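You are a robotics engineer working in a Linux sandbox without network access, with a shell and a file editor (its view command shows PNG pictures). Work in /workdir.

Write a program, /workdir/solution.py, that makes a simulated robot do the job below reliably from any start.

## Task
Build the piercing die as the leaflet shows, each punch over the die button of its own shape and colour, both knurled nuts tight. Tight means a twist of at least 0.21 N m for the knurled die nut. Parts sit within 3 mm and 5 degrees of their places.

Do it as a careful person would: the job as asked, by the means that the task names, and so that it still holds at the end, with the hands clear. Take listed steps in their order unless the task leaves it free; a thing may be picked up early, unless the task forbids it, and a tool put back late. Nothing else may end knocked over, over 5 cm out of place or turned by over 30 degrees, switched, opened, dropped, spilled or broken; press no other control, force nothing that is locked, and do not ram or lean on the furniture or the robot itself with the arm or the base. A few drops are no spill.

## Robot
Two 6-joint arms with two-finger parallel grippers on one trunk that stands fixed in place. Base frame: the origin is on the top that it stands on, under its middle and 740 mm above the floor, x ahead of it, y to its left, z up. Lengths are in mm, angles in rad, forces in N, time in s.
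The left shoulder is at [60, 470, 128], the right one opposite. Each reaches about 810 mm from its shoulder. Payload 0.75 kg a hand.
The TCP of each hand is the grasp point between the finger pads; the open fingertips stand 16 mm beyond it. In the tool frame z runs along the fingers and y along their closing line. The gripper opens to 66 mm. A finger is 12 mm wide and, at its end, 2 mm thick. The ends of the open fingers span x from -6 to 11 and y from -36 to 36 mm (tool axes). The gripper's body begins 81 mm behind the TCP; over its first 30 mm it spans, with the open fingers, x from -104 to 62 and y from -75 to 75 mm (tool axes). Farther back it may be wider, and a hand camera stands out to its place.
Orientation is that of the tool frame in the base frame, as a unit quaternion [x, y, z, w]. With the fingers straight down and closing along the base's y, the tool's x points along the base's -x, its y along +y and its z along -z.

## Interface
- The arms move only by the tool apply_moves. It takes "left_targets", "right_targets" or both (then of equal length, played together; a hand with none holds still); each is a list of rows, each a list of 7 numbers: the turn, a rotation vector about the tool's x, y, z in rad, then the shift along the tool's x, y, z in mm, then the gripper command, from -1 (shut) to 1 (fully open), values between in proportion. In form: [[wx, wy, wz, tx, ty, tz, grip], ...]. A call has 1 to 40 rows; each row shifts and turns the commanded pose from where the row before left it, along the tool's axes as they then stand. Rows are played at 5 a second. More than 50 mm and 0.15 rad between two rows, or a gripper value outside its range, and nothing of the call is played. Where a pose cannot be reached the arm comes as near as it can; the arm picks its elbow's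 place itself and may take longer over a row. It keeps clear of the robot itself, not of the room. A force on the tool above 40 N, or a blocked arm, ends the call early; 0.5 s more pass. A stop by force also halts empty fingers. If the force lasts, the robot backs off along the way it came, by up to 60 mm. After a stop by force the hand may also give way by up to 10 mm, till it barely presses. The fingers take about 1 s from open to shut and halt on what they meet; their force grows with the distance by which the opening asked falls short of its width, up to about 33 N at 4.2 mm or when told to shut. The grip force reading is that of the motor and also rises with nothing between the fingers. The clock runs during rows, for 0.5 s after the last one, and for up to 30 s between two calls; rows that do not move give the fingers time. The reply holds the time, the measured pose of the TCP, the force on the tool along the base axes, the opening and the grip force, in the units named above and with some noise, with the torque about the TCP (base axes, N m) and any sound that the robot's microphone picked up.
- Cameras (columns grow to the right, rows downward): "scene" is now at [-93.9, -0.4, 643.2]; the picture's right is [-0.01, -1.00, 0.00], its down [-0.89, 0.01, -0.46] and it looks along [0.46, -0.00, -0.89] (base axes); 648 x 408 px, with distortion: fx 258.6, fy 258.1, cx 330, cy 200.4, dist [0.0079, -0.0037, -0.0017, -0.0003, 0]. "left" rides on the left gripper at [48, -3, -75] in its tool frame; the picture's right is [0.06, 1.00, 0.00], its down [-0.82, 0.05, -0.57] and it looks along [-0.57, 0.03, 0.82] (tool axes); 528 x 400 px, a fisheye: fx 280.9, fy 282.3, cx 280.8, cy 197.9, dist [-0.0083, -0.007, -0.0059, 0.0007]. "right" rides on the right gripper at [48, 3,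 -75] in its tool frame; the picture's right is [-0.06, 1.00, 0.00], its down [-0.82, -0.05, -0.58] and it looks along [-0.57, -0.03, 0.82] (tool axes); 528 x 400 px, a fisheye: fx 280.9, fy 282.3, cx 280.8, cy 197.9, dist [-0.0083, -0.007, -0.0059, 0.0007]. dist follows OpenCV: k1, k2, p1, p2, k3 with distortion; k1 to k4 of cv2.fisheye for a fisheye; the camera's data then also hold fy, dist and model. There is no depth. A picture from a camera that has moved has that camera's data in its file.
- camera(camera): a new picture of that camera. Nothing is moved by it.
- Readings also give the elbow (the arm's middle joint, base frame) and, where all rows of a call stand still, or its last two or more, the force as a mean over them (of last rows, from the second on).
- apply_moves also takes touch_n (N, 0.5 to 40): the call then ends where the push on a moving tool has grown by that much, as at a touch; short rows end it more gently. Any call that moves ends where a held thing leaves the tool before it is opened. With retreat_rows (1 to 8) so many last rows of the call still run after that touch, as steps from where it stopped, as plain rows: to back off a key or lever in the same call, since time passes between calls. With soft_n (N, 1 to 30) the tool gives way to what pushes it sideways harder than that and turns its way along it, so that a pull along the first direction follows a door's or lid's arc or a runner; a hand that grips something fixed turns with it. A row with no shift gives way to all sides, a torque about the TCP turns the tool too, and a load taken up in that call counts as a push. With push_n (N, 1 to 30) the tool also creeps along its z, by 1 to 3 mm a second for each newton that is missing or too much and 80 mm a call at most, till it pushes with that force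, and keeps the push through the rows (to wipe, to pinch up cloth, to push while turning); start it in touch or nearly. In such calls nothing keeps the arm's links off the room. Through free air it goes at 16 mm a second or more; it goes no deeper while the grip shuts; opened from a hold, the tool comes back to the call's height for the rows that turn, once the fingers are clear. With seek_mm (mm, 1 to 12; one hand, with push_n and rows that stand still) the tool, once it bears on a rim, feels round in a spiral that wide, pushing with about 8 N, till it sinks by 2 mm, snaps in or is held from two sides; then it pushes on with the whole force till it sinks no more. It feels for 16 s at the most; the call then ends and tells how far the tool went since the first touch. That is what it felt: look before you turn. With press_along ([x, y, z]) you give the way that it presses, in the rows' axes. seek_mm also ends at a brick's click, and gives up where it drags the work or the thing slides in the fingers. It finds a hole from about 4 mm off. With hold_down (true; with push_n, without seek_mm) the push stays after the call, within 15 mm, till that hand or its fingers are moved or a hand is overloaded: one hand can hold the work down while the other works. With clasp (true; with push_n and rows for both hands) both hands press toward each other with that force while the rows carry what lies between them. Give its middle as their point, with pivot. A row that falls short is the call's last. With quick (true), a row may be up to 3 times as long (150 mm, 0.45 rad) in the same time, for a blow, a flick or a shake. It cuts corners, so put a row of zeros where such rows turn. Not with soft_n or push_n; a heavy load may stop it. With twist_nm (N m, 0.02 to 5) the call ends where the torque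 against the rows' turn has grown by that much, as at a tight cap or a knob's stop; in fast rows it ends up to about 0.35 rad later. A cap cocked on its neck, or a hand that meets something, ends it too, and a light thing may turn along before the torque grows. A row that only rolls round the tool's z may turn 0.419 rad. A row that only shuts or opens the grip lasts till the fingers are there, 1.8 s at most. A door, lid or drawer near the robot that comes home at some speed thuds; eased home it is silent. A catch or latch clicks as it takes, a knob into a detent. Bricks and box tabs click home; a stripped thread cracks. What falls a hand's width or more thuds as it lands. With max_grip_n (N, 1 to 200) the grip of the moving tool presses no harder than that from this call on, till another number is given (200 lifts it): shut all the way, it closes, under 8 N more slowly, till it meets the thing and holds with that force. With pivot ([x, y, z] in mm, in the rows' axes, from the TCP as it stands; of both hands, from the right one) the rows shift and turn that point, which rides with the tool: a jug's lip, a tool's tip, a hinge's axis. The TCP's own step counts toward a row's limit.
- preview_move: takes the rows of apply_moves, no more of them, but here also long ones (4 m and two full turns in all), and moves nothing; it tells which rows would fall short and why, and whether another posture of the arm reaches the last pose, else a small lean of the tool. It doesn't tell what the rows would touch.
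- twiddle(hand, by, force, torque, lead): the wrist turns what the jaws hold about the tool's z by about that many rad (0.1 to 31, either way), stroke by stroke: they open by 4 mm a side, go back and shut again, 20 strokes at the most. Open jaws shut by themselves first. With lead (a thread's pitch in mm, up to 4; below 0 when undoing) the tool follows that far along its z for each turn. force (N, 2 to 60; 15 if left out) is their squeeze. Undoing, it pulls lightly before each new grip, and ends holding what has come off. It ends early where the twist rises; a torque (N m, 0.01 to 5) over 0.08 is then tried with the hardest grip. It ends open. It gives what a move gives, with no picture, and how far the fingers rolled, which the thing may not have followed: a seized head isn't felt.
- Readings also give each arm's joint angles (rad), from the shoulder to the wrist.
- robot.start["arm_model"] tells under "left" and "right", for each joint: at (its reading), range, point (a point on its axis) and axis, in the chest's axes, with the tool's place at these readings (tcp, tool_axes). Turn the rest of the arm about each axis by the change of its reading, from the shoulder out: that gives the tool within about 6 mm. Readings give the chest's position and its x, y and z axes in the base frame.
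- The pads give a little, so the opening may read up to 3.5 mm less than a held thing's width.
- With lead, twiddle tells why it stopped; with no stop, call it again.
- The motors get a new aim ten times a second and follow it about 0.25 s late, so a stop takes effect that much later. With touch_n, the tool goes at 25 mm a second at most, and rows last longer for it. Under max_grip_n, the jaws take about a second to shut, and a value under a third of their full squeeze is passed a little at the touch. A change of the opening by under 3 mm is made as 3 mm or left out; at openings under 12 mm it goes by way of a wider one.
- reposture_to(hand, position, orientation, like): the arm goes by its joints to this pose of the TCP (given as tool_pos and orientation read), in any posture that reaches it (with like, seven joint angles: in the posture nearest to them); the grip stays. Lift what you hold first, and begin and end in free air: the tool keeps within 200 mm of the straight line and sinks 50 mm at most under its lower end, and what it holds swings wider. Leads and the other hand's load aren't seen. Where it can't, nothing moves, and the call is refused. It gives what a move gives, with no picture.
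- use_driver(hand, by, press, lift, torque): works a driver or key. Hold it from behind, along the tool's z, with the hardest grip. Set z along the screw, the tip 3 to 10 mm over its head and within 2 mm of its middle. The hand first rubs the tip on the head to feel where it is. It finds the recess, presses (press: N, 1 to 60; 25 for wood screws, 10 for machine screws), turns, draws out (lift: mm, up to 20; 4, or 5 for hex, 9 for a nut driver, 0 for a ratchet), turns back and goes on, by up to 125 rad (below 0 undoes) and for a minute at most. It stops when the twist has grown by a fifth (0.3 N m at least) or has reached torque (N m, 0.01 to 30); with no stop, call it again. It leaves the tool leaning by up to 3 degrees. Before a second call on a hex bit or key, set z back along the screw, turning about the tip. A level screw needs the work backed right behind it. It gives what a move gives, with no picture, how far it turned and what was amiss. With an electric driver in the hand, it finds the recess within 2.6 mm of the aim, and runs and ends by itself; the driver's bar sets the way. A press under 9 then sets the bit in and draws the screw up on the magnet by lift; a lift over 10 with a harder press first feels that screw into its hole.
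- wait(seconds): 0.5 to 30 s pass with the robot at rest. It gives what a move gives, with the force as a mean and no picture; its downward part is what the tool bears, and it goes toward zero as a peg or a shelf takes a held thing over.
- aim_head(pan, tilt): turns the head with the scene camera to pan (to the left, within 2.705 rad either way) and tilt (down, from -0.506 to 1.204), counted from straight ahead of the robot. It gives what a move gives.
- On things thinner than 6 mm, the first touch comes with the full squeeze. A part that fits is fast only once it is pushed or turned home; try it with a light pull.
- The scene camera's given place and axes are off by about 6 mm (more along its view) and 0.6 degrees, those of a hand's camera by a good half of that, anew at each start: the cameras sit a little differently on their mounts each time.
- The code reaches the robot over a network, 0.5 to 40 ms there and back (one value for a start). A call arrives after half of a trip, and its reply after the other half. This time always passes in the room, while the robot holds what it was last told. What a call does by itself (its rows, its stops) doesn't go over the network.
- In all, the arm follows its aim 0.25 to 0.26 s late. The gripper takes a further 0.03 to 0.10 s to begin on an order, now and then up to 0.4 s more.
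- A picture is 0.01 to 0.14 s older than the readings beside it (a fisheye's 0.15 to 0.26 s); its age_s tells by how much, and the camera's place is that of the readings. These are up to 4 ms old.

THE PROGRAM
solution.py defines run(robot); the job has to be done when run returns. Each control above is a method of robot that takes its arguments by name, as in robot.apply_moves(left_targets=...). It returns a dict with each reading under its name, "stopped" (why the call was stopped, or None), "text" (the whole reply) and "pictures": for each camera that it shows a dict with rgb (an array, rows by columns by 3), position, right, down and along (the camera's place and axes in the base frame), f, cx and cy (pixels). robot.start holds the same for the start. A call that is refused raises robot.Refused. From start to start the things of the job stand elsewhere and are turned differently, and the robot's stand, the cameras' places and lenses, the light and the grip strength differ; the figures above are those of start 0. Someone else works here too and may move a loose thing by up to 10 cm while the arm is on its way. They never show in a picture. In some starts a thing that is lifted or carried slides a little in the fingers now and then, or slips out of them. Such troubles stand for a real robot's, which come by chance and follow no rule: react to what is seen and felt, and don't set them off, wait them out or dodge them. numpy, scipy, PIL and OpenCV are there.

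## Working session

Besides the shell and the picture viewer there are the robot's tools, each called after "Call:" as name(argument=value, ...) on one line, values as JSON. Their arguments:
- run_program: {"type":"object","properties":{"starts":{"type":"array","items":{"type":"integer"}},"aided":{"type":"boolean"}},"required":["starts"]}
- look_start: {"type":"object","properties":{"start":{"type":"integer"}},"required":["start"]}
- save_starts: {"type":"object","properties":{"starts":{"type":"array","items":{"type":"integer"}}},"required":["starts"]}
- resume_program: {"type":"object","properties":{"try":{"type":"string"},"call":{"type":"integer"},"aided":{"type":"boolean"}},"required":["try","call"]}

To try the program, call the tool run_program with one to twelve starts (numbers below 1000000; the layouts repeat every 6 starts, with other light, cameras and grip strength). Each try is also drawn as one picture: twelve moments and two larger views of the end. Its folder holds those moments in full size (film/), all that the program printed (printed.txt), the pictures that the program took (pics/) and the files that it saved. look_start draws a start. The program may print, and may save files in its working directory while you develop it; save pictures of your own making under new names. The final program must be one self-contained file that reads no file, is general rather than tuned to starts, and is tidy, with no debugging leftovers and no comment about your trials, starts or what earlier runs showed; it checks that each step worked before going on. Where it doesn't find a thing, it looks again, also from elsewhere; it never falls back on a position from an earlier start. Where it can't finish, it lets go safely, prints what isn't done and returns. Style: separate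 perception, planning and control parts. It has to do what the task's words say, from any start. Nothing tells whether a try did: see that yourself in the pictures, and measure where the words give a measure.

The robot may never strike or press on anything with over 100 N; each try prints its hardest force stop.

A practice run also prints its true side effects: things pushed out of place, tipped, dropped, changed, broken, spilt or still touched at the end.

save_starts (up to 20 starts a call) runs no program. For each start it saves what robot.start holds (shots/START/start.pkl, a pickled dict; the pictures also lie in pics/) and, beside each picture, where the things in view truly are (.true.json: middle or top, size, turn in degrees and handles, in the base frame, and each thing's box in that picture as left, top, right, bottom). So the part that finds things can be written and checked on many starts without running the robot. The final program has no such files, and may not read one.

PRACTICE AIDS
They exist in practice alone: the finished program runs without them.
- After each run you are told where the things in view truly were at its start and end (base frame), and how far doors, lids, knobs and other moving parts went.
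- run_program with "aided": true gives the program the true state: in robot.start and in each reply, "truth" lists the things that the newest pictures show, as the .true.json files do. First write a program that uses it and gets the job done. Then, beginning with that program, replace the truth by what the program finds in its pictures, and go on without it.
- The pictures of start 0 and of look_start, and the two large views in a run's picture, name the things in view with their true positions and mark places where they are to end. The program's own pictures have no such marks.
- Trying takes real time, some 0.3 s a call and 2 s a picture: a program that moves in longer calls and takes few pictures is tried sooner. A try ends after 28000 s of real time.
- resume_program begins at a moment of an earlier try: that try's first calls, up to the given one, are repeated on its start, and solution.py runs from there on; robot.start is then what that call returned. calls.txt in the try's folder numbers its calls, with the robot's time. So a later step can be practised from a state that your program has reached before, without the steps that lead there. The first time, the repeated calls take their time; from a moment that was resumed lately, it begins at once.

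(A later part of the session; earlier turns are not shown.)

```bash
cd /workdir && cat src/20_perception* src/25_survey*; cat dev/build.py dev/hooks.py
```

```text
# =============================================================== perception

Body = namedtuple('Body', 'shape pose')
Fit = namedtuple('Fit', 'pose quality count information scores')
Seen = namedtuple('Seen', 'points pixels normals labels')
ORIENTATIONS = 8


def blocked(bodies, eye, points):
    """Which points lie behind or inside one of the bodies, seen from eye."""
    hidden = np.zeros(len(points), bool)
    for shape, pose in bodies:
        back = invert(pose)
        start = carry(back, eye)
        rays = carry(back, points) - start
        lengths = (rays ** 2).sum(1)
        for solid in shape.solids:
            towards = solid.centre - start
            reach = np.clip(rays @ towards / lengths, 0, 1)
            near = np.flatnonzero(((rays * reach[:, None] - towards) ** 2).sum(1) < solid.radius ** 2)
            if len(near):
                speed = rays[near] @ solid.normals.T
                speed[np.abs(speed) < 1e-9] = 1e-9
                meets = (solid.offsets - 0.2 - solid.normals @ start) / speed
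                enter = np.where(speed < 0, meets, 0).max(1)
                leave = np.where(speed > 0, meets, 1).min(1)
                hidden[near] |= np.maximum(enter, 0) < np.minimum(leave, 1)
    return hidden


class View:
    """One picture, the place that it was taken from, and what of the robot stands in the way."""

    def __init__(self, picture, pose=None, screens=()):
        self.picture = picture
        self.image = picture['rgb'].astype(np.float32)
        self.pose = self.stated_pose(picture) if pose is None else pose
        self.screens = list(screens)
        self._ridges = {}

    @staticmethod
    def stated_pose(picture):
        axes = np.array([picture['right'], picture['down'], picture['along']]).T
        return frame(nearest_rotation(axes), picture['position'])

    def project(self, points):
        x, y, z = np.moveaxis(carry(invert(self.pose), points), -1, 0)
        picture = self.picture
        k = picture.get('dist', np.zeros(5))
        if picture.get('model') == 'fisheye':
            radius = np.hypot(x, y) + 1e-9
            angle = np.minimum(np.arctan2(radius, z), 1.5)
            a2 = angle * angle
            scale = angle * (1 + a2 * (k[0] + a2 * (k[1] + a2 * (k[2] + a2 * k[3])))) / radius
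            u, v = x * scale, y * scale
        else:
            x, y = (np.clip(side / np.maximum(z, 1e-3), -2.5, 2.5) for side in (x, y))
            r2 = x * x + y * y
            scale = 1 + r2 * (k[0] + r2 * (k[1] + r2 * k[4]))
            u = x * scale + 2 * k[2] * x * y + k[3] * (r2 + 2 * x * x)
            v = y * scale + k[2] * (r2 + 2 * y * y) + 2 * k[3] * x * y
        return np.stack([picture['f'] * u + picture['cx'],
                         picture.get('fy', picture['f']) * v + picture['cy']], -1)

    def covers(self, pixels, margin=4):
        rows, columns = self.image.shape[:2]
        inside = ((pixels > margin) & (pixels < (columns - 1 - margin, rows - 1 - margin))).all(-1)
        if self.picture.get('model') == 'fisheye':
            off_centre = pixels - (self.picture['cx'], self.picture['cy'])
            inside &= np.linalg.norm(off_centre, axis=-1) < 0.98 * self.picture['f'] - margin
        return inside

    def shows(self, points, others=()):
        return self.covers(self.project(points)) & ~blocked([*self.screens, *others], self.pose[:3, 3], points)

    def colours(self, pixels):
        grid = np.atleast_2d(pixels[..., 0]).astype(np.float32), np.atleast_2d(pixels[..., 1]).astype(np.float32)
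        values = cv2.remap(self.image, *grid, cv2.INTER_CUBIC, borderMode=cv2.BORDER_REPLICATE)
        return values.reshape(*pixels.shape[:-1], 3)

    def edges_of(self, shape, pose, others=()):
        """The edges of a shape that this view would show if it stood at pose."""
        edges = shape.edges(carry(invert(pose), self.pose[:3, 3]))
        points = carry(pose, edges.points)
        pixels = self.project(points)
        along = self.project(carry(pose, edges.points + 0.1 * edges.tangents)) - pixels
        length = np.linalg.norm(along, axis=1)
        normals = np.c_[-along[:, 1], along[:, 0]] / (length[:, None] + 1e-9)
        apart = ((self.project(points + np.outer(edges.rises, pose[:3, 2])) - pixels) * normals).sum(1)
        keep = np.flatnonzero(self.covers(pixels) & (length > 0.015) & ((edges.rises == 0) | (np.abs(apart) > 3)))
        keep = keep[~blocked([Body(shape, pose), *self.screens, *others], self.pose[:3, 3], points[keep])]
        return Seen(points[keep], pixels[keep], normals[keep], edges.labels[keep])

    def nearest_edges(self, pixels, normals, reach):
        """Offset and strength of the likeliest brightness step along each normal."""
        steps = np.arange(-reach - 2, reach + 2.01, 0.5)
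        line = pixels[:, None] + steps[None, :, None] * normals[:, None]
        sideways = (normals[:, ::-1] * (1, -1))[:, None]
        profile = sum(self.colours(line + side * sideways) for side in (-1, 0, 1)) / 3
        slope = np.linalg.norm(gaussian_filter1d(profile, 1.0, axis=1, order=1), axis=2) * 2
        peaks = np.zeros(slope.shape, bool)
        peaks[:, 1:-1] = (slope[:, 1:-1] > slope[:, :-2]) & (slope[:, 1:-1] >= slope[:, 2:])
        peaks &= (slope > 4) & (np.abs(steps) <= reach)
        merit = np.where(peaks, np.sqrt(slope) * np.exp(-0.5 * (steps / (0.7 * reach)) ** 2), 0)
        rows, best = np.arange(len(pixels)), np.clip(merit.argmax(1), 1, len(steps) - 2)
        before, peak, after = (slope[rows, best + k] for k in (-1, 0, 1))
        bend = np.minimum(before - 2 * peak + after, -1e-6)
        found = merit.max(1) > 0
        return np.where(found, steps[best] + 0.25 * (before - after) / bend, 0), np.where(found, peak, 0)

    def ridges(self, slack):
        """Per direction, how clearly an edge runs within slack pixels of each pixel."""
        if slack not in self._ridges:
            smooth = cv2.GaussianBlur(self.image, (0, 0), 0.9)
            gx, gy = cv2.Sobel(smooth, -1, 1, 0) / 8, cv2.Sobel(smooth, -1, 0, 1) / 8
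            xx, yy, xy = (gx * gx).sum(2), (gy * gy).sum(2), (gx * gy).sum(2)
            size = np.sqrt(xx + yy) + 1e-6
            clarity = size ** 2 / (size ** 2 + 36)
            disc = cv2.getStructuringElement(cv2.MORPH_ELLIPSE, (2 * slack + 1, 2 * slack + 1))
            maps = []
            for angle in np.arange(ORIENTATIONS) * np.pi / ORIENTATIONS:
                c, s = float(np.cos(angle)), float(np.sin(angle))
                share = (xx * c * c + 2 * xy * c * s + yy * s * s) / size ** 2
                maps.append(cv2.GaussianBlur(cv2.dilate(clarity * share ** 4, disc), (0, 0), 0.5 + 0.4 * slack))
            maps = np.array(maps)
            self._ridges[slack] = maps - 0.5 * maps.mean(0)
        return self._ridges[slack]


def pixel_motion(view, seen, pivot):
    """How far each seen edge moves along its normal per unit of twist about pivot."""
    steps = np.r_[[0.01] * 3, [1e-4] * 3]
    return np.array([((view.project(carry(about(pivot, twist), seen.points)) - seen.pixels) * seen.normals).sum(1)
                     for twist in np.diag(steps)]).T / steps


def align(view, shape, start, expected, pivot, covariance, others=(), reaches=(4, 3, 2, 2, 1.5)):
    """Pull a shape from start onto the picture's edges, held by a Gaussian belief round expected."""
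    stiffness = np.linalg.inv(covariance)
    pose = start
    for reach in reaches:
        seen = view.edges_of(shape, pose, others)
        if len(seen.points) < 8:
            return Fit(pose, 0.0, 0, np.zeros((6, 6)), {})
        offsets, strengths = view.nearest_edges(seen.pixels, seen.normals, reach)
        motion = pixel_motion(view, seen, pivot)
        strayed = to_twist(invert(pivot) @ pose @ invert(expected) @ pivot)
        step = np.zeros(6)
        for round_ in range(6):
            misses = offsets - motion @ step
            scale = reach * (0.5 if round_ < 2 else 0.28)
            weights = strengths / (strengths + 15) / (1 + (misses / scale) ** 2)
            information = (motion.T * weights) @ motion
            step = np.linalg.solve(information + stiffness, (motion.T * weights) @ offsets - stiffness @ strayed)
        pose = about(pivot, step) @ pose
    blur = np.hypot(0.8, shape.roughness * view.picture['f'] / distance(view.pose, pose))
    scores = strengths ** 2 / (strengths ** 2 + 50) * np.exp(-0.5 * ((offsets - motion @ step) / blur) ** 2)
    by_label = {str(label): scores[seen.labels == label] for label in np.unique(seen.labels)}
    return Fit(pose, float(scores.mean()), len(scores), information, by_label)


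def sweep(view, shape, expected, pivot, covariance, others=(), keep=3):
    """Try the shape all over the believed range; returns the best few poses and the grid's slack."""
    seen = view.edges_of(shape, expected, others)
    if len(seen.points) < 8:
        return [expected], 1
    seen = Seen(*(column[::max(1, len(seen.points) // 110)] for column in seen))
    motion = pixel_motion(view, seen, pivot)
    root = np.linalg.cholesky(covariance)
    power, modes = np.linalg.eigh(root.T @ motion.T @ motion @ root / len(motion))
    sizes, modes = np.sqrt(np.maximum(power[-3:], 0)), (root @ modes)[:, -3:]
    pitch = 1.3
    while np.prod(2 * np.round(3 * sizes / pitch) + 1) > 5000:
        pitch *= 1.2
    counts = np.round(3 * sizes / pitch).astype(int)
    grid = np.stack(np.meshgrid(*(np.arange(-n, n + 1) for n in counts), indexing='ij'), -1).reshape(-1, 3)
    deviations = grid * pitch / np.maximum(sizes, 1e-6)
    twists = deviations @ modes.T
    local = carry(invert(pivot), seen.points)[None]
    swing = np.cross(twists[:, None, 3:], local)
    moved = local + twists[:, None, :3] + swing + 0.5 * np.cross(twists[:, None, 3:], swing)
    pixels = view.project(carry(pivot, moved))
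    slack = int(round(0.7 * pitch))
    maps = view.ridges(slack)
    bins = np.round(np.arctan2(seen.normals[:, 1], seen.normals[:, 0]) / np.pi * ORIENTATIONS).astype(int)
    at = np.clip(np.round(pixels).astype(int), 0, (maps.shape[2] - 1, maps.shape[1] - 1))
    scores = (maps[bins % ORIENTATIONS, at[..., 1], at[..., 0]] * view.covers(pixels)).mean(1)
    scores -= 0.003 * (deviations ** 2).sum(1)
    poses, floor = [], 0.7 * scores.max()
    while len(poses) < keep and (not poses or scores.max() > floor):
        best = scores.argmax()
        poses.append(about(pivot, twists[best]) @ expected)
        scores[np.abs(grid - grid[best]).max(1) <= 2] = -9
    return poses, slack


def locate(view, shape, expected, covariance, others=(), pivot=None):
    """Find a shape near an expected pose.  The covariance is taken in pivot's axes, else the shape's own."""
    pivot = expected if pivot is None else pivot
    starts, slack = sweep(view, shape, expected, pivot, covariance, others)
    reaches = (*np.arange(2 + 2 * slack, 4, -2), 4, 3, 2, 2, 1.5)
    fits = [align(view, shape, start, expected, pivot, covariance, others, reaches) for start in starts]
    return max(fits, key=lambda fit: fit.quality)


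def label_score(fit, *labels):
    scores = [fit.scores[label] for label in labels if label in fit.scores]
    return float(np.concatenate(scores).mean()) if scores else 0.0


def find_mount(pictures, stated):
    """The camera's pose in the fingers' frame, from pictures (with their gaps) of the fingers."""
    mount, covariance = stated, spread(4, 5, 0, 0)
    for picture, gap in pictures * 2:
        whole, outlines = finger_shape(round(gap, 1)), Shape()
        outlines.pieces = whole.pieces
        fit = locate(View(picture, mount), outlines, np.eye(4), covariance)
        if fit.quality > 0.4:
            posterior = np.linalg.inv(np.linalg.inv(covariance) + fit.information)
            mount, covariance = invert(fit.pose) @ mount, posterior + spread(0.1, 0.1, 0, 0)
    return mount


# A tint is a stretch in (log red/green, log blue/green), both counted from the table's colour.
TINTS = {'table': ((0.02, 0.01), (-0.3, -0.1)), 'grey': ((0.11, 0.11), (0.2, 0.16)),
         'cream': ((0.16, 0.03), (0.25, -0.05)), 'red': ((0.6, 0.03), (1.5, 0.0)),
         'bronze': ((0.45, -0.19), (0.8, -0.42)), 'yellow': ((0.14, -0.16), (0.36, -0.6)),
         'blue': ((-0.04, 0.19), (-0.22, 0.65))}
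CELL = 2.5
GRID = np.stack(np.meshgrid(np.arange(-220, 520, CELL), np.arange(-620, 620, CELL), [0.0], indexing='ij'), -1)[:, :, 0]
WORKTOP = (GRID[..., 0] > -110) & (GRID[..., 0] < 440) & (np.abs(GRID[..., 1]) < 470)


def cells(points):
    """Row and column of GRID under each point."""
    return (np.asarray(points)[..., :2] - GRID[0, 0, :2]) / CELL


def paint(canvas, corners, value):
    """Fill the convex outline round some (column, row) points."""
    outline = cv2.convexHull(np.round(np.clip(corners, -2000, 2000) * 16).astype(np.int32))
    cv2.fillConvexPoly(canvas, outline, float(value), shift=4)


def disc(radius):
    return cv2.getStructuringElement(cv2.MORPH_ELLIPSE, (2 * int(radius) + 1,) * 2)


def silhouette(view, bodies):
    mask = np.zeros(view.image.shape[:2], np.float32)
    eye = invert(view.pose)
    for shape, pose in bodies:
        for solid in shape.solids:
            corners = carry(pose, solid.corners)
            corners = corners[carry(eye, corners)[:, 2] > 5]
            if len(corners) > 2:
                paint(mask, view.project(corners), 1)
    return mask


def tint_shares(view):
    """For each tint, how much each pixel looks like it."""
    levels = np.log(cv2.GaussianBlur(view.image, (0, 0), 0.7) + 10)
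    features = np.dstack([levels[..., 0] - levels[..., 1], levels[..., 2] - levels[..., 1], levels.mean(2)])
    greenish = (features[..., 0] + features[..., 1] < -0.06) & (features[..., 2] > 4.0)
    table = GRID[WORKTOP][::23]
    at = np.round(view.project(table[view.shows(table)])).astype(int)
    at = at[greenish[at[:, 1], at[:, 0]]]
    features -= np.median(features[at[:, 1], at[:, 0]], 0) if len(at) > 20 else (-0.15, -0.11, 4.9)
    gaps = []
    for pale, deep in np.array(list(TINTS.values()), np.float32):
        offset, run = features[..., :2] - pale, deep - pale
        gaps.append(((offset - np.clip(offset @ run / (run @ run), 0, 1)[..., None] * run) ** 2).sum(2))
    odds = np.exp((np.min(gaps, 0) - gaps) / (2 * 0.045 ** 2))
    shares = dict(zip(TINTS, odds / odds.sum(0)))

    # Sheen bleaches the table: grow it into whatever differs only gradually from it.
    bare = np.float32(shares['table'] ** 4)
    for _ in range(6):
        around = cv2.GaussianBlur(features * bare[..., None], (0, 0), 7) / (cv2.GaussianBlur(bare, (0, 0), 7)[..., None] + 1e-6)
        alike = np.exp(-0.5 * (((features - around) / np.float32((0.045, 0.045, 0.13))) ** 2).sum(2) ** 2)
        bare = np.float32(np.maximum(shares['table'] ** 4, alike))
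    glare = np.clip((view.image.min(2) - 225) / 20, 0, 1)
    thing = np.maximum((1 - shares['table']) * (1 - alike), glare)
    brighter = np.clip((features - around)[..., 2] / 0.3 + 0.4, 0, 1)
    shares['metal'] = np.maximum(shares['grey'] + shares['cream'], glare)
    shares['light'] = shares['metal'] * np.clip(brighter + 0.4, 0, 1)
    shares['dark'] = shares['grey'] * (1 - 0.7 * brighter) * (1 - glare)
    shares['blue'] = shares['blue'] + 0.2 * shares['grey']
    shares['yellow'] = np.maximum(shares['yellow'] + 0.3 * shares['cream'], 0.5 * glare)
    shares['cream'] = np.maximum(shares['cream'] + 0.3 * shares['grey'], 0.5 * glare)
    return {'thing': thing, **{tint: share * thing for tint, share in shares.items()}}


Find = namedtuple('Find', 'kind pose merit quality', defaults=(0.0,))


class Survey:
    """Finds the things on the table in one picture: blots of their tint first, then their edges."""

    def __init__(self, view, known=()):
        self.view = view
        self.shares = tint_shares(view)
        self.known = list(known)
        self.open = np.float32(view.covers(np.indices(view.image.shape[1::-1]).T, 0))
        self._pixels = {}
        self.explain([*known, *view.screens])

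    def explain(self, bodies):
        self.open *= 1 - cv2.dilate(silhouette(self.view, bodies), disc(1))

    def _flat(self, tint, z):
        if z not in self._pixels:
            self._pixels[z] = self.view.project(GRID + z * UP).astype(np.float32)
        pixels = self._pixels[z]
        return cv2.remap(self.shares[tint] * self.open, pixels, None, cv2.INTER_LINEAR)

    def blots(self, kind, rest, count):
        """The likeliest poses of a kind that lies as in rest, by tint and footprint."""
        corners = carry(rest, kind.shape.corners if kind.falls else kind.shape.solids[0].corners)
        shift_to_middle = shift(*-carry(rest, kind.shape.middle) * (1, 1, 0))
        rest, corners = shift_to_middle @ rest, carry(shift_to_middle, corners)
        heights = [round(z) for z in np.linspace(0.15, 0.9, 3) * corners[:, 2].max()]
        inside = np.mean([self._flat(kind.tint, z) + 0.3 * self._flat('thing', z) for z in heights], 0) / 1.3 * WORKTOP
        outside = np.min([self._flat('thing', z) for z in heights], 0)
        reach = int(np.hypot(corners[:, 0], corners[:, 1]).max() / CELL) + 5
        period = np.pi / 2 if kind.turns == 4 and tilt(rest) < 0.1 else np.pi
        yaws = [0.0] if kind.turns == 0 and abs(rest[2, 2]) > 0.9 else np.arange(0, period, min(0.27, 4 / reach))
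        best, best_yaw = np.full(GRID.shape[:2], -1.0), np.zeros(GRID.shape[:2])
        for yaw in yaws:
            stamp = np.zeros((2 * reach + 1,) * 2, np.float32)
            paint(stamp, carry(planar(0, 0, yaw), corners)[:, 1::-1] / CELL + reach, 1)
            border = cv2.dilate(stamp, disc(4)) - cv2.dilate(stamp, disc(1))
            score = cv2.filter2D(inside, -1, stamp / stamp.sum()) - 0.8 * cv2.filter2D(outside, -1, border / border.sum())
            best_yaw[score > best] = yaw
            best = np.maximum(best, score)
        finds = []
        while len(finds) < count and best.max() > 0.15:
            cell = np.unravel_index(best.argmax(), best.shape)
            finds.append(Find(kind, planar(*GRID[cell][:2], best_yaw[cell]) @ rest, float(best[cell])))
            cv2.circle(best, (int(cell[1]), int(cell[0])), max(10, reach // 2), -1, -1)
        return finds

    def candidates(self, kind, rests=(np.eye(4),), count=3):
        """Blots that have been fitted to the edges, the best first."""
        finds = []
        for rest in rests:
            for blot in self.blots(kind, rest, count):
                level = frame(position=carry(blot.pose, kind.shape.middle))
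                size = np.ptp(kind.shape.corners, axis=0).max()
                for half_turn in (0, np.pi) if kind.turns == 1 or abs(rest[2, 2]) < 0.9 else (0,):
                    start = about(level, (0, 0, 0, 0, 0, half_turn)) @ blot.pose
                    fit = locate(self.view, kind.shape, start, spread(2.5, 0, 0, min(0.15, 5 / size)), self.known, level)
                    merit = blot.merit * fit.quality * (1 if rest[2, 2] > 0.9 else 0.88)
                    finds.append(Find(kind, fit.pose, merit, fit.quality * (fit.count > 20)))
        return sorted(finds, key=lambda find: -find.merit)

    def share_out(self, kinds):
        """One find for each of these kinds that shows, the surest first, no two on one spot."""
        pool = {kind.name: self.candidates(kind, count=5 if kind.width < 30 and kind.width else 2) for kind in kinds}
        finds, wanted = [], [kind.name for kind in kinds]
        for find in sorted((find for finds in pool.values() for find in finds), key=lambda find: -find.merit):
            free = all(distance(find.pose, other.pose) > 18 for other in finds)
            if find.kind.name in wanted and free and find.merit > 0.08:
                finds.append(find)
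                wanted.remove(find.kind.name)
        self.explain([Body(find.kind.shape, find.pose) for find in finds])
        return finds

    def table_top(self, places):
        """The cells of GRID, among and round these places, that show table or things already explained."""
        among = np.zeros(GRID.shape[:2], np.uint8)
        paint(among, cells([np.zeros(3), *(pose[:3, 3] for pose in places)])[:, ::-1], 1)
        return (cv2.dilate(among, disc(70 / CELL)) > 0) & (cv2.blur(self._flat('thing', 0), (7, 7)) < 0.4)

    def rack_contents(self, rack, kinds):
        """Which of these kinds stands in which of the rack's sockets."""
        table = []
        for kind in kinds:
            row = []
            for socket in RACK_SOCKETS:
                fit = locate(self.view, kind.shape, rack @ socket, spread(2.5, 0, 0, 0), [Body(RACK.shape, rack)])
                top = carry(fit.pose, np.c_[polygon(12, 8), np.full(8, kind.shape.height)])
                at = self.view.project(top).astype(np.float32)[None]
                share = cv2.remap(self.shares[kind.tint], at, None, cv2.INTER_LINEAR).mean()
                row.append(Find(kind, fit.pose, fit.quality * (0.3 + share)))
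            table.append(row)
        order = max(permutations(range(len(RACK_SOCKETS)), len(kinds)),
                    key=lambda order: sum(row[k].merit for row, k in zip(table, order)))
        finds = [row[k] for row, k in zip(table, order)]
        self.explain([Body(find.kind.shape, find.pose) for find in finds])
        return finds
"""python3 dev/build.py final | dev [RUN CALL] [stop=NAME] [extra=FILE]"""
import sys,glob
a=[x for x in sys.argv[1:] if '=' not in x];o=dict(x.split('=') for x in sys.argv[1:] if '=' in x)
src='\n\n\n'.join(open(f).read().strip('\n') for f in sorted(glob.glob('/workdir/src/*.py')))+'\n'
if a[0]=='final': src=''.join(l for l in src.splitlines(True) if not l.rstrip().endswith('#dev'))
else:
    src+=open('/workdir/dev/hooks.py').read()+f"\nRESUME={repr(f'/workdir/runs/{a[1]}/ck_{a[2]}.pkl') if len(a)>1 else None}\nSTOP_AT={o.get('stop')!r}\n"
    if 'extra' in o: src+=open(o['extra']).read()
compile(src,'s','exec');open(o.get('out','/workdir/solution.py'),'w').write(src)

# ---- dev hooks
import pickle as _pk, time as _tm, os as _os, traceback as _tb
np.set_printoptions(precision=2,suppress=True,linewidth=200)
_SAID=set();_LOG=[None];_SPY=[None];_T0=_tm.time();_NF=[0]
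def show(M): return np.r_[M[:3,3],np.degrees(vector_of(M[:3,:3]))].round(1)
class Spy:
    def __init__(s,robot,n=0): s._r=robot;s.start=robot.start;s.Refused=robot.Refused;s.n=n;s.truth=None;s.t=0
    def __getattr__(s,k):
        f=getattr(s._r,k)
        def g(**a):
            try: r=f(**a)
            except s.Refused as e: trace('REFUSED',k,e);raise
            s.n+=1;s.truth=r.get('truth',s.truth);s.t=r.get('time_s',s.t)
            if k=='preview_move' and 'every row' not in r['text']: trace('preview',r['text'][:200])
            return r
        return g
def trace(*a):
    if _SPY[0] is None:
        if _os.environ.get('TRACE'): print(*a)
        return
    if _LOG[0] is None:_LOG[0]=open('log.txt','w',buffering=1)
    _LOG[0].write(f'{_SPY[0].n} '+' '.join(str(x) for x in a)+'\n')
def tell(r): return [l for l in r['text'].splitlines() if not any(l.startswith(k) for k in('time_s','left_','right_','chest','head pan','left joints','right joints','truth'))]
def trace_arm(a,tag,target,point):
    trace(tag,carry(a.pose,point)-carry(target,point),np.degrees(vector_of(a.pose[:3,:3]@target[:3,:3].T)).round(1),'lead',((a.aim-a.joints)*1e3).round().astype(int),'F',np.round(a.reply[a.side+'_force']).astype(int))
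def trace_fit(tag,view,shape,expected,fit,others):
    if _SPY[0] is None: return
    _NF[0]+=1;d=to_twist(frame(fit.pose[:3,:3]@expected[:3,:3].T,carry(fit.pose,shape.middle)-carry(expected,shape.middle)));d[3:]/=DEG
    trace(f'fit#{_NF[0]}',tag,round(fit.quality,2),fit.count,d.round(1))
    _os.makedirs('dbg',exist_ok=True)
    _pk.dump(dict(tag=tag,pic=cv2.imencode('.png',view.picture['rgb'])[1],meta={k:v for k,v in view.picture.items() if k!='rgb'},pose=view.pose,expected=expected,fit=fit.pose,q=fit.quality,shape=_name(shape),screens=[(getattr(b.shape,'gap',None),b.pose) for b in view.screens],others=[(_name(b.shape),b.pose) for b in others],n=_SPY[0].n),open(f'dbg/{_NF[0]:04d}.pkl','wb'))
_KINDS={k.name:k for k in [BASE,RACK,*STOCK]};_SEATS=[s for ss in STEPS for s in ss]
def _name(shape): return next((n for n,k in _KINDS.items() if k.shape is shape),None)
_fs=finger_shape
def finger_shape(gap):
    s=_fs(gap);s.gap=gap;return s
class _P(_pk.Pickler):
    def persistent_id(s,o):
        if isinstance(o,Spy): return ('robot',)
        if isinstance(o,type) and globals().get(o.__name__) is o: return ('g',o.__name__)
        if isinstance(o,Kind): return ('k',o.name)
        if isinstance(o,Seat): return ('s',[i for i,x in enumerate(_SEATS) if x is o][0])
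class _U(_pk.Unpickler):
    def persistent_load(s,p): return _SPY[0] if p[0]=='robot' else globals()[p[1]] if p[0]=='g' else _KINDS[p[1]] if p[0]=='k' else _SEATS[p[1]]
def checkpoint(job,name):
    if _SPY[0] is None: return
    for t in _SPY[0].truth or ():
        if t['centre'][2]>24 and abs(t['centre'][0]-job.world.die[0,3])<25 and abs(t['centre'][1]-job.world.die[1,3])<110 and t['name'] not in _SAID: _SAID.add(t['name']);trace('TRUTH',t['name'],t['centre'],t['foot_top_z'],t['yaw'],t['tilt'])
    trace('CHECKPOINT',name,f'robot {_SPY[0].t:.0f}s real {_tm.time()-_T0:.0f}s');_P(open(f'ck_{_SPY[0].n}.pkl','wb')).dump(job)
    if STOP_AT and name.startswith(STOP_AT): raise KeyboardInterrupt
_run=run
def run(robot):
    try:
        if RESUME:
            _SPY[0]=Spy(robot,int(RESUME.split('_')[-1][:-4]));job=_U(open(RESUME,'rb')).load();RESUMED(job)
        else:
            _SPY[0]=Spy(robot);_run(_SPY[0])
    except KeyboardInterrupt: pass
    except Exception: trace(_tb.format_exc());print(_tb.format_exc()[-400:])
    trace('END',f'robot {_SPY[0].t:.0f}s real {_tm.time()-_T0:.0f}s');print('END',_SPY[0].n,f'{_tm.time()-_T0:.0f}s')
def RESUMED(job): job.build();job.finish()
def trace_nut(a,tag,truth=False):
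    if _SPY[0] is None: return
    t=''
    if truth and _SPY[0].truth is not None:
        a.picture();p=carry(a.pose,TIPS);t=[(t['centre'],t['foot_top_z'],t['yaw'],t['tilt']) for t in _SPY[0].truth or () if 'nut' in t['name'] and abs(t['centre'][1]-p[1])<30]
    trace(tag,carry(a.pose,TIPS).round(1),'roll',a.joints[5].round(2),'lag',round((a.aim-a.joints)[5]*1e3),'twist',round(a.twist,2),'F',np.round(a.reply[a.side+'_force']).astype(int),a.gap,[l for l in tell(a.reply) if 'stops so far' not in l] or '',t)
```

```bash
cd /workdir && ls runs/ runs/019* | head -60; cat dev/lg.py; cat dev/land.py
```

```text
runs/:
002_start1
003_start3
004_start3
005_start0
005_start4
006_start3
008_start3
009_start3
010_start3
011_start3
012_start3
013_start3
014_start3
015_start3
016_start0
016_start2
017_start0
017_start2
018_start0
018_start1
018_start2
018_start3
018_start4
018_start5
019_start7
019_start9

runs/019_start7:
calls.txt
ck_1204.pkl
ck_1360.pkl
ck_140.pkl
ck_1593.pkl
ck_1657.pkl
ck_1716.pkl
ck_1792.pkl
ck_1945.pkl
ck_2000.pkl
ck_2058.pkl
ck_2061.pkl
ck_2064.pkl
ck_2067.pkl
ck_2070.pkl
ck_2073.pkl
ck_209.pkl
ck_282.pkl
ck_406.pkl
ck_498.pkl
ck_567.pkl
ck_61.pkl
ck_631.pkl
ck_700.pkl
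ck_742.pkl
ck_817.pkl
ck_887.pkl
ck_968.pkl
dbg
film
film.png
"""python3 dev/lg.py RUN [from] [to] [all] : compact log"""
import sys,re
run=sys.argv[1];a=int(sys.argv[2]) if len(sys.argv)>2 else 0;b=int(sys.argv[3]) if len(sys.argv)>3 else 10**9;full=len(sys.argv)>4
n=0
for l in open(f'/workdir/runs/{run}/log.txt'):
    m=re.match(r'(\d+) ',l)
    if m:n=int(m[1])
    elif not l.startswith('<run') and 'Error' not in l: continue
    if not a<=n<=b: continue
    if not full and re.search(r' fit#\d+ (die|free|held) .*?(0\.[5-9]\d*|1\.0) \d+ \[',l): continue
    if not full and re.search(r'^\d+ (  trim|  load stayed|glide|confirms|examine)|fit#\d+ (?!seated|die|held).* 0\.[6-9]\d* \d+ \[',l): continue
    l=re.sub(r'-0\. ','0 ',l);l=re.sub(r'(\d)\.(?=[ \]])',r'\1',l);l=re.sub(r'\s+',' ',l).replace('[ ','[').replace(' ]',']').replace("'stops so far: 0', ",'').replace('-0]','0]')
    print(l[:260])
"""compact landing summary per part"""
import sys,re
for run in sys.argv[1:]:
    print('==',run);out='';trims=0
    for l in open(f'/workdir/runs/{run}/log.txt'):
        m=re.match(r'(\d+) +(\S+) ?(.*)',l)
        if not m: continue
        n,k,r=m.groups();v=[[float(x) for x in g.split()] for g in re.findall(r'\[([-\d. e+]+)\]',r)]
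        if k=='leg':
            if out and 'L(' in out: print(out)
            w=r.split();i=w.index('left') if 'left' in w else w.index('right');import math
            out=f"{n} {' '.join(x[:5] for x in w[:i])} {w[i][0]}{round(math.hypot(*v[-1][3:5])/1.11,-1):.0f}:"
        elif k=='lined': out+=f' L({v[0][0]:.1f},{v[0][1]:.1f},{v[0][2]:.0f})'
        elif k=='sunk':
            out+=f' {v[0][2]:.1f}' + (f'({v[0][0]:.1f},{v[0][1]:.1f})' if out.endswith(')') and 'L(' in out[-16:] or v[0][2]<-2.8 else '')
        elif k=='down': out+=f' D{v[0][2]:.1f}'
        elif k=='HOME?': out+=' H'+','.join(f'{x:.1f}' for x in v[0][:5])
        elif k=='MISS': out+=' X'
        elif k=='home': out=re.sub(r' P\d+:\S+$','',out)+f' P{r.split()[0]}:{v[0][2]:.1f}'
        elif k.startswith('fit#') and r.startswith('seated') and 'H' in out[-45:]: out+=' S'+re.search(r'\d\.\d+',r)[0]+f':{v[0][2]:.1f}'
        elif k=='SETBACK': out+=' SETBACK'
    print(out)
```

```bash
cd /workdir && python3 dev/lg.py 019_start7 1940 2080 | cut -c1-220
```

```text
1940 wrench [153.8 108.7 110.6] roll 2.12 lag -33 twist 0.49 F [-1 3 3] 26.4 
1945 fit#298 seated nut 0.69 128 [-0.2 0.1 0 0 0 0] 
1945 CHECKPOINT fitting the nut robot 2295s real 2913s 
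1946 leg nut left final 0.3 [346.3 192.4 20 0 0 -60] 
1958 grasp [-0.14 -0.08 0.07] [0 -0.1 0] lead [3 -3 -2 -2 -4 6] F [2 -1 5] 
1960 gap 27.0 
1988 lined [0.15 -0.14 2.29] [0.5 -0.2 0] lead [1 -17 -2 -2 2 3] F [-1 5 -2] 
1994 sunk [0.05 1.03 -4.44] [1.3 0 0] lead [2 -2 -6 -2 2 3] F [-4 19 -2] 
1996 caught [150.6 -9.2 112.5] roll -0.29 lag -7 twist 0.05 F [-1 1 5] 27.0 
2000 CHECKPOINT tighten robot 2358s real 2981s 
2005 fit#311 guide punch plate 0.0 0 [0 0 0 0 0 0] 
2011 stroke 2.55 4.8 
2015 round nut [-0.23 -1.08 -0.03] [0.1 0.2 0] lead [2 -44 3 -1 -4 9] F [0 10 -2] 
2017 gap 27.0 
2021 gripped [150.1 -11 111] roll -2.67 lag 9 twist -0.01 F [-3 -12 8] 27.0 
2023 turned [151.1 -9.9 108.9] roll 2.12 lag 19 twist 0.07 F [-2 -14 4] 27.0 [([140.0, -7.0, 117.0], [107.0, 126.0], -40.0, 0)] 
2029 round nut [-0.36 -2.15 -0.91] [-0.7 0.3 0] lead [1 -49 3 3 -2 0] F [1 8 -6] 
2031 gap 26.7 
2034 gripped [150 -12.2 110.1] roll -2.97 lag 8 twist -0.02 F [-1 -10 3] 26.7 
2036 turned [151.1 -9.9 108.6] roll 1.81 lag 24 twist 0.12 F [-1 -7 2] 26.4 [([140.0, -8.0, 116.0], [106.0, 125.0], 54.0, 0)] 
2042 round nut [0.29 -0.01 -0.53] [-0.7 0.5 0] lead [1 -50 9 -1 -8 9] F [0 4 -5] 
2044 gap 26.7 
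2047 gripped [150.9 -9.8 110.6] roll -2.98 lag 9 twist -0.01 F [-1 -5 7] 26.7 
2049 turned [149.6 -8.4 108.9] roll 1.81 lag 20 twist 0.16 F [-1 0 11] 26.4 [([140.0, -7.0, 115.0], [105.0, 124.0], 145.0, 0)] 
2054 lost aim ['right hand out of reach, approached as far as the arm can: row 1 (row 1: joint 6 at its end (1 is at the shoulder); short by 3.0 mm and 0.052 rad)'] 
2055 rebase [] [-0.1 0.3 1.4 -0.3 -0.1 -0.2] 
2055 SETBACK the right arm was stopped: out of reach 
2058 CHECKPOINT tighten robot 2467s real 3206s 
2058 SETBACK no arm gets to the nut 
2061 CHECKPOINT tighten robot 2472s real 3211s 
2061 SETBACK no arm gets to the nut 
2064 CHECKPOINT tighten robot 2478s real 3215s 
2064 SETBACK no arm gets to the nut 
2067 CHECKPOINT tighten robot 2484s real 3219s 
2067 SETBACK no arm gets to the nut 
2070 CHECKPOINT tighten robot 2490s real 3223s 
2070 SETBACK no arm gets to the nut 
2073 CHECKPOINT tighten robot 2496s real 3227s 
2073 SETBACK no arm gets to the nut 
2075 lost aim ['right hand out of reach, approached as far as the arm can: row 3 (row 3: joint 5, 6 at its end (1 is at the shoulder); short by 4.0 mm and 0.0 rad)'] 
2076 rebase [] [0.8 0.4 1.6 0 -0.2 0] 
2076 END robot 2500s real 3230s 
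```

```bash
cd /workdir && python3 dev/land.py 019_start7 019_start9 | cut -c1-330
```

```text
== 019_start7
67 pilla r0: L(-0.2,-0.1,4) -4.1(-0.5,-2.2) D0.3 H-0.4,0.4,-0.2,-0.2,-0.3 S0.8:-0.1
146 pilla r20: L(1.4,0.9,5) -5.0(-0.4,-1.9) D-0.0 H-0.6,0.2,0.8,0.2,0.3 S0.69:0.1
210 round butto r0: L(0.1,0.5,2) -1.8(-0.4,0.6) -3.6(0.2,0.1) D4.7 H-0.1,-0.4,4.7,-0.2,0.2 P16:0.2
321 diamo butto l0: L(0.6,-1.1,3) -1.6(0.3,0.5) -3.5(-0.0,-0.2) D4.5 H-0.4,-0.3,4.4,-0.1,-0.2 P21:-0.2
409 cross butto r10: L(-0.5,-0.0,2) -1.0(-0.5,1.4) -4.0(-0.5,0.8) D2.8 H0.4,-0.1,2.7,0.1,0.1 P10:0.1
499 strip r10: L(-0.8,1.1,3) -8.9(-0.1,-0.5) D-0.3 H-0.1,0.1,-0.3,0.0,0.1 S0.65:0.3
570 sprin l0: L(0.2,-0.1,3) -4.9(0.5,-1.5) D-0.9 H0.5,-0.2,0.5,-0.2,0.0 S0.8:0.1
634 sprin r0: L(-0.1,0.3,3) -1.5(1.7,1.6) -7.1(1.4,1.4) D-1.3 H0.1,-0.7,-1.2,0.0,-0.0 S0.81:-0.1
743 punch plate l0: L(1.3,-0.3,3) -2.9(1.7,-0.9) D0.8 H0.7,-1.2,0.7,0.2,-0.3 S0.76:0.0
825 round punch r10: L(-0.2,0.2,4) -0.7(-1.2,0.2) -0.9 -6.7(-0.7,2.0) D-0.4 H1.2,1.1,0.1,0.1,-0.2 S0.74:-0.1
893 diamo punch r10: L(1.1,0.4,1) -0.9(0.7,-1.0) -4.2(-0.3,-0.2) D-0.9 H0.0,0.6,-0.3,0.0,-0.3 S0.75:-0.2
974 cross punch r20: L(0.3,0.8,4) -0.8(-0.5,2.4) -1.4 -1.8 X L(-0.6,-0.6,2) -1.8(0.6,2.1) -2.2 -2.5 X L(-0.3,-0.2,1) -2.2(1.5,1.1) -3.0(1.4,3.2) D37.1 H-5.7,-0.1,38.5,0.8,8.4 X L(-0.2,0.9,4) -1.5(0.8,-0.5) -2.0 -2.4 -3.5(-0.4,2.8) D35.6 H1.5,0.5,38.6,-0.3,-0.2 X SETBACK
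1205 cross punch r20: L(0.2,0.2,2) -1.5(-0.2,1.4) -3.2(0.3,3.7) D37.1 H5.5,-1.0,37.5,-0.3,-6.1 X L(0.2,-0.2,4) -2.1(1.1,2.0) -2.8(1.4,4.7) D37.3 H1.2,-1.1,38.9,-0.0,-0.2 X L(-0.2,-0.1,1) -2.2(-0.6,1.9) -9.9(0.5,0.9) D-0.8 H1.2,-0.3,-0.1,0.3,-0.2 S0.78:-0.2
1363 top shoe l0: L(0.0,-0.7,2) 0.1(-0.3,1.5) -0.1 -0.0 X L(0.0,-0.4,3) 0.9(-0.0,-0.3) -0.3 -0.3 X L(0.1,0.1,3) -0.2(0.6,-1.9) -0.3 -0.3 -0.2 X L(0.2,-0.2,5) 0.9(0.0,-0.5) -0.5 -0.5 -0.6 X L(0.3,-0.4,3) -0.7(0.0,-0.8) -0.6 -0.5 -0.5 -0.8 X SETBACK
1594 top shoe l0: L(0.1,-0.2,3) -5.0(0.2,-1.0) D-0.0 H-0.5,-0.4,0.0,-0.2,-0.0 S0.65:-0.0
1658 nut l0: L(0.2,0.4,4) -4.3(0.7,-0.4) SETBACK
1946 nut l0: L(0.1,-0.1,2) -4.4(0.1,1.0) SETBACK SETBACK SETBACK SETBACK SETBACK SETBACK SETBACK
== 019_start9
64 pilla l0: L(-0.1,-0.5,2) -4.6(-0.4,1.1) D0.2 H0.2,-0.1,0.3,-0.0,0.1 S0.84:0.0
126 pilla l10: L(-0.2,0.1,3) -4.5(0.3,0.3) D0.3 H-0.6,-1.5,1.6,-0.4,-0.1 S0.86:0.1
201 round butto l0: L(1.5,-0.2,3) -1.4(0.6,0.3) -2.4 -3.7(0.0,0.1) D5.9 H0.4,-0.1,5.9,-0.0,-0.3 P25:0.3
290 diamo butto l0: L(0.2,-0.7,4) -1.8(-0.7,-0.6) -3.8(-0.2,-0.2) D4.6 H-0.0,0.7,4.6,0.4,0.3 P16:-0.0
374 cross butto l0: L(0.2,-0.6,3) -0.5(0.4,0.7) -1.6 -3.7(0.0,-0.1) D2.9 H-0.3,0.5,2.8,-0.1,-0.2 P10:-0.3
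456 strip l0: L(0.1,-0.8,4) -1.2(-0.3,1.1) -5.7(0.0,0.4) D-0.2 H-0.2,-0.2,-0.2,-0.1,0.0 S0.74:0.2
518 sprin l0: L(-0.4,0.1,4) -7.1(-0.5,-0.3) D-1.2 H-0.0,-0.1,-1.2,0.0,0.2 S0.84:0.0
596 sprin l20: L(0.3,-0.1,2) -3.5(0.1,1.6) D1.1 H0.2,-0.4,1.0,-0.4,0.2 S0.72:0.0
671 punch plate r0: L(-0.1,0.2,4) -4.1(-0.8,-1.7) D32.9 H1.7,-1.0,33.7,0.0,-3.8 X L(-0.6,-0.3,2) -0.7(-0.9,-2.0) -4.6(-0.6,-0.9) D0.6 H1.2,0.3,0.8,-0.4,-0.1 S0.74:-0.1
775 round punch l0: L(-0.1,1.5,2) -0.3(-0.5,1.8) -0.7 -1.3 X L(0.0,-0.0,1) -5.6(-0.8,0.9) D5.5 H0.2,-0.1,5.8,-0.1,0.0 X L(0.1,-0.3,5) -0.0(0.6,-2.9) -0.1 -0.4 -0.8 X L(0.0,-0.6,3) -4.3(-0.3,0.4) D-0.4 H0.4,0.2,-0.4,0.1,-0.0 S0.79:-0.0
961 diamo punch l0: L(0.0,-0.4,3) -1.6(0.5,-1.1) -8.4(0.5,-0.7) D-0.2 H-0.3,-0.1,-0.2,0.2,0.1 S0.91:-0.1
1027 cross punch l10: L(0.1,-0.2,4) -4.8(0.2,-0.0) D1.4 H-0.5,-0.2,1.4,-0.0,0.4 S0.91:-0.1
1098 top shoe r0: L(-0.1,0.9,2) -4.8(-0.1,1.0) D0.0 H0.7,-0.3,-0.0,-0.0,-0.2 S0.67:-0.1
1165 nut r0: L(1.2,0.8,3) -0.2(0.9,-0.1) -3.6(0.3,-0.4) SETBACK
1471 nut r0: L(1.6,1.2,3) -0.2(0.5,0.8) -1.7 -4.5(0.3,1.0)
```

```bash
cd /workdir && python3 dev/lg.py 019_start7 1690 1945 | cut -c1-200 | grep -v "^[0-9]* gap" | head -90
```

```text
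1706 lined [0.18 0.36 3.52] [0.6 -0.3 -0.1] lead [-6 -5 -9 17 -2 -10] F [-2 7 0] 
1710 sunk [0.66 -0.43 -4.31] [1.4 0 0] lead [-4 0 -9 15 4 -8] F [-2 7 1] 
1712 caught [152.4 105.9 111.3] roll -1.64 lag -22 twist 0.12 F [-2 8 2] 27.0 
1716 TRUTH knurled die nut [141.0, 108.0, 118.0] [108.0, 127.0] 130.0 0 
1716 CHECKPOINT tighten robot 1955s real 2149s 
1724 stroke 2.1 4.8 
1728 round nut [1.25 1.65 0.28] [-0.3 -0.2 0] lead [-5 -31 -1 16 4 -11] F [4 -16 0] 
1732 gripped [153.5 107.8 111.2] roll 2.22 lag -8 twist -0.02 F [-1 13 0] 26.4 
1734 turned [150.4 107.2 109.9] roll -2.56 lag -26 twist 0.13 F [-3 5 4] 26.4 [([141.0, 108.0, 117.0], [107.0, 126.0], -147.0, 0)] 
1740 round nut [0.65 1.89 0.11] [0.1 -0.1 0] lead [-4 -33 -7 16 3 -6] F [2 -8 -2] 
1744 gripped [152.9 107.8 111.1] roll 2.1 lag -12 twist -0.01 F [-1 12 0] 26.4 
1746 turned [150.6 106.6 109.9] roll -2.69 lag -23 twist 0.12 F [-2 6 3] 26.4 [([141.0, 107.0, 116.0], [106.0, 125.0], -64.0, 0)] 
1752 round nut [-0.95 -3.01 0] [-0.1 -0.1 0] lead [-3 -17 -3 15 1 -9] F [0 3 0] 
1756 gripped [150.5 103.1 111] roll 2.32 lag -11 twist -0.0 F [-1 8 4] 27.0 
1758 turned [153.8 102.9 109.8] roll -2.47 lag -21 twist 0.09 F [0 15 3] 27.0 [([141.0, 107.0, 115.0], [105.0, 124.0], 21.0, 0)] 
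1764 round nut [-1.36 -2.13 -0.19] [0.7 0.5 0] lead [-3 -16 -5 16 9 -13] F [-1 3 -2] 
1769 gripped [151.2 104.2 110.6] roll 2.59 lag -8 twist -0.04 F [-2 16 2] 26.7 
1771 turned [151.2 104.7 109.1] roll -2.19 lag -22 twist 0.15 F [-2 17 4] 26.4 [([140.0, 107.0, 114.0], [104.0, 123.0], 112.0, 0)] 
1777 round nut [-1.54 1.43 -1.26] [0.8 0.1 0] lead [-3 -41 2 16 8 -14] F [2 -8 -5] 
1782 gripped [152 107.9 109.5] roll 2.65 lag -10 twist -0.06 F [1 6 8] 27.0 
1784 turned [149.5 106 108.3] roll -2.14 lag -21 twist 0.14 F [-1 4 6] 26.4 [([140.0, 108.0, 113.0], [103.0, 122.0], -155.0, 0)] 
1788 lost aim ['left hand out of reach, approached as far as the arm can: row 5 (row 5: joint 6 at its end (1 is at the shoulder); short by 1.0 mm and 0.105 rad)'] 
1789 rebase [] [0 0 0.6 -0.1 -0.2 0] 
1789 SETBACK the left arm was stopped: out of reach 
1792 CHECKPOINT tighten robot 2105s real 2452s 
1801 stroke 2.55 4.949999999999999 
1805 round nut [0.66 1.28 0.05] [-0.1 -0.4 0] lead [-5 -33 -2 1 0 -8] F [1 -8 -1] 
1809 gripped [152.3 107.1 111] roll 2.35 lag 1 twist 0.0 F [-2 9 3] 27.0 
1811 turned [150.7 106.8 109.4] roll -2.58 lag -13 twist 0.1 F [-2 7 1] 26.7 [([141.0, 108.0, 112.0], [102.0, 121.0], -82.0, 0)] 
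1817 round nut [-0.17 0.95 1.12] [0 0.1 0] lead [2 -33 -6 0 1 -4] F [2 -6 -4] 
1821 gripped [152 106.9 112.2] roll 2.25 lag 3 twist -0.05 F [-2 13 1] 26.4 
1823 turned [151 106.4 110.9] roll -2.69 lag -6 twist 0.1 F [-2 6 2] 26.4 [([141.0, 108.0, 111.0], [101.0, 120.0], -5.0, 0)] 
1829 round nut [-0.7 -2.95 -0.64] [0.3 0.2 0] lead [3 -41 -2 -2 -4 10] F [0 -6 -4] 
1833 gripped [150.5 102.8 111.3] roll 2.53 lag -2 twist 0.01 F [-2 10 2] 26.4 
1834 lost aim ['stopped in row 35 (left hand): the torque grew by the amount asked; the commanded pose is now the measured one'] 
1835 rebase [] [0.1 0.1 0.1 0 0 -0.3] 
1836 turned [154.4 104.6 110.1] roll -2.02 lag -3 twist 0.03 F [0 2 5] 26.4 [([140.0, 107.0, 110.0], [100.0, 120.0], 95.0, 0)] 
1837 wrench [154.4 104.5 110.1] roll -2.03 lag -9 twist 0.17 F [-1 2 5] 26.4 
1838 wrench [154.4 104.6 110.1] roll -2.05 lag -13 twist 0.2 F [0 1 4] 26.4 
1839 wrench [154.3 104.5 110.1] roll -2.06 lag -16 twist 0.23 F [-1 3 3] 26.4 
1840 wrench [154.3 104.4 110.1] roll -2.08 lag -15 twist 0.22 F [1 -3 8] 26.4 
1841 wrench [154.3 104.5 110.1] roll -2.1 lag -16 twist 0.23 F [-1 2 6] 26.4 
1842 wrench [154.3 104.4 110.1] roll -2.12 lag -18 twist 0.2 F [-1 1 6] 26.4 
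1843 wrench [154.3 104.3 110.1] roll -2.14 lag -14 twist 0.22 F [-1 1 6] 26.4 
1844 wrench [154.2 104.3 110.1] roll -2.16 lag -17 twist 0.26 F [0 1 6] 26.4 
1845 wrench [154.2 104.2 110.1] roll -2.18 lag -17 twist 0.21 F [-2 1 6] 26.4 
1846 wrench [154.2 104.1 110.1] roll -2.21 lag -13 twist 0.22 F [-1 -1 5] 26.4 
1847 wrench [154.2 104.1 110.1] roll -2.22 lag -17 twist 0.19 F [1 -5 8] 26.4 
1848 wrench [154.1 104.1 110.1] roll -2.24 lag -15 twist 0.2 F [-1 -3 9] 26.4 
1854 round nut [-1.49 -2.63 -0.21] [0.5 0.7 0] lead [4 -4 -7 -1 4 7] F [-2 8 -1] 
1858 gripped [150.6 103.7 110.6] roll 2.82 lag 5 twist -0.01 F [-1 4 5] 27.0 
1859 lost aim ['stopped in row 9 (left hand): the torque grew by the amount asked; the commanded pose is now the measured one'] 
1860 rebase [] [0.1 0.1 -0.1 0 0 -0.8] 
1861 turned [149.5 104.5 109.9] roll 1.95 lag -12 twist 0.17 F [-1 2 6] 26.4 [([140.0, 108.0, 110.0], [100.0, 119.0], 52.0, 0)] 
1862 wrench [149.4 104.6 109.9] roll 1.93 lag -15 twist 0.23 F [0 2 4] 26.4 
1863 wrench [149.5 104.6 109.9] roll 1.91 lag -15 twist 0.19 F [-2 0 8] 26.4 
1864 wrench [149.4 104.7 109.9] roll 1.89 lag -18 twist 0.2 F [0 0 8] 26.4 
1865 wrench [149.4 104.7 109.9] roll 1.87 lag -19 twist 0.17 F [0 0 7] 26.4 
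1866 wrench [149.4 104.8 109.9] roll 1.85 lag -16 twist 0.24 F [-2 8 5] 26.4 
1867 wrench [149.3 104.9 109.8] roll 1.83 lag -17 twist 0.19 F [-3 7 3] 26.4 
1868 wrench [149.3 105 109.8] roll 1.81 lag -18 twist 0.19 F [-2 8 4] 26.4 
1869 wrench [149.3 105 109.8] roll 1.79 lag -15 twist 0.17 F [-5 13 3] 26.4 
1870 wrench [149.2 105.1 109.8] roll 1.77 lag -19 twist 0.19 F [-2 7 4] 26.4 
1871 wrench [149.1 105.1 109.8] roll 1.75 lag -18 twist 0.22 F [-2 7 4] 26.4 
1872 wrench [149.1 105.2 109.8] roll 1.73 lag -17 twist 0.24 F [-4 12 3] 26.4 
1873 wrench [149.3 105.3 109.8] roll 1.71 lag -18 twist 0.24 F [-2 3 7] 26.4 
1879 round nut [-0.33 1.81 0.56] [-0.1 0.5 0] lead [1 -33 1 3 -1 1] F [2 -13 -1] 
1883 gripped [151.8 108 111.5] roll 2.64 lag 3 twist 0.03 F [-1 5 3] 26.7 
1884 lost aim ['stopped in row 3 (left hand): the torque grew by the amount asked; the commanded pose is now the measured one'] 
1885 rebase [] [-0.1 0 -0.1 -0.1 0 -0.4] 
1886 turned [152 108.2 111.1] roll 2.55 lag -7 twist 0.18 F [0 0 5] 27.0 [([140.0, 108.0, 110.0], [100.0, 119.0], 41.0, 0)] 
1887 wrench [152 108.3 111.1] roll 2.53 lag -11 twist 0.22 F [0 -1 5] 27.0 
1888 wrench [152 108.3 111.1] roll 2.52 lag -14 twist 0.18 F [0 0 5] 27.0 
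1889 wrench [152.1 108.3 111.1] roll 2.5 lag -16 twist 0.22 F [-1 0 5] 27.0 
1890 wrench [152.2 108.4 111.1] roll 2.47 lag -12 twist 0.25 F [0 1 5] 27.0 
1891 wrench [152.2 108.3 111.1] roll 2.46 lag -21 twist 0.33 F [1 2 3] 27.0 
1892 wrench [152.4 108.5 111.1] roll 2.44 lag -22 twist 0.28 F [0 2 3] 27.0 
1893 wrench [152.5 108.6 111.1] roll 2.42 lag -18 twist 0.26 F [1 1 5] 27.0 
1894 wrench [152.6 108.7 111.1] roll 2.4 lag -19 twist 0.23 F [0 0 5] 27.0 
1895 wrench [152.8 108.8 111.1] roll 2.38 lag -19 twist 0.24 F [1 1 5] 27.0 
1896 wrench [153 108.9 111] roll 2.36 lag -18 twist 0.22 F [1 0 5] 26.7 
1897 wrench [153.1 109 111] roll 2.34 lag -17 twist 0.21 F [0 1 4] 26.7 
1898 wrench [153.4 109.1 111] roll 2.31 lag -10 twist 0.12 F [2 0 5] 26.4 
1904 round nut [1.44 3.1 -0.11] [0.2 -0.2 0] lead [0 -19 -6 3 -6 -8] F [1 -2 -1] 
1908 gripped [153.1 109.4 110.9] roll 2.36 lag 0 twist -0.02 F [-1 9 3] 26.7 
1909 lost aim ['stopped in row 3 (left hand): the torque grew by the amount asked; the commanded pose is now the measured one'] 
1910 rebase [] [-0.1 0.1 -0.1 0.1 0 -0.1] 
1911 turned [154.5 109.7 110.7] roll 2.17 lag -3 twist 0.04 F [0 1 5] 26.4 [([140.0, 108.0, 110.0], [100.0, 119.0], 39.0, 0)] 
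1912 wrench [154.5 109.8 110.7] roll 2.16 lag -14 twist 0.17 F [0 -1 4] 26.4 
1913 wrench [154.5 109.7 110.7] roll 2.14 lag -17 twist 0.27 F [0 1 2] 26.4 
```

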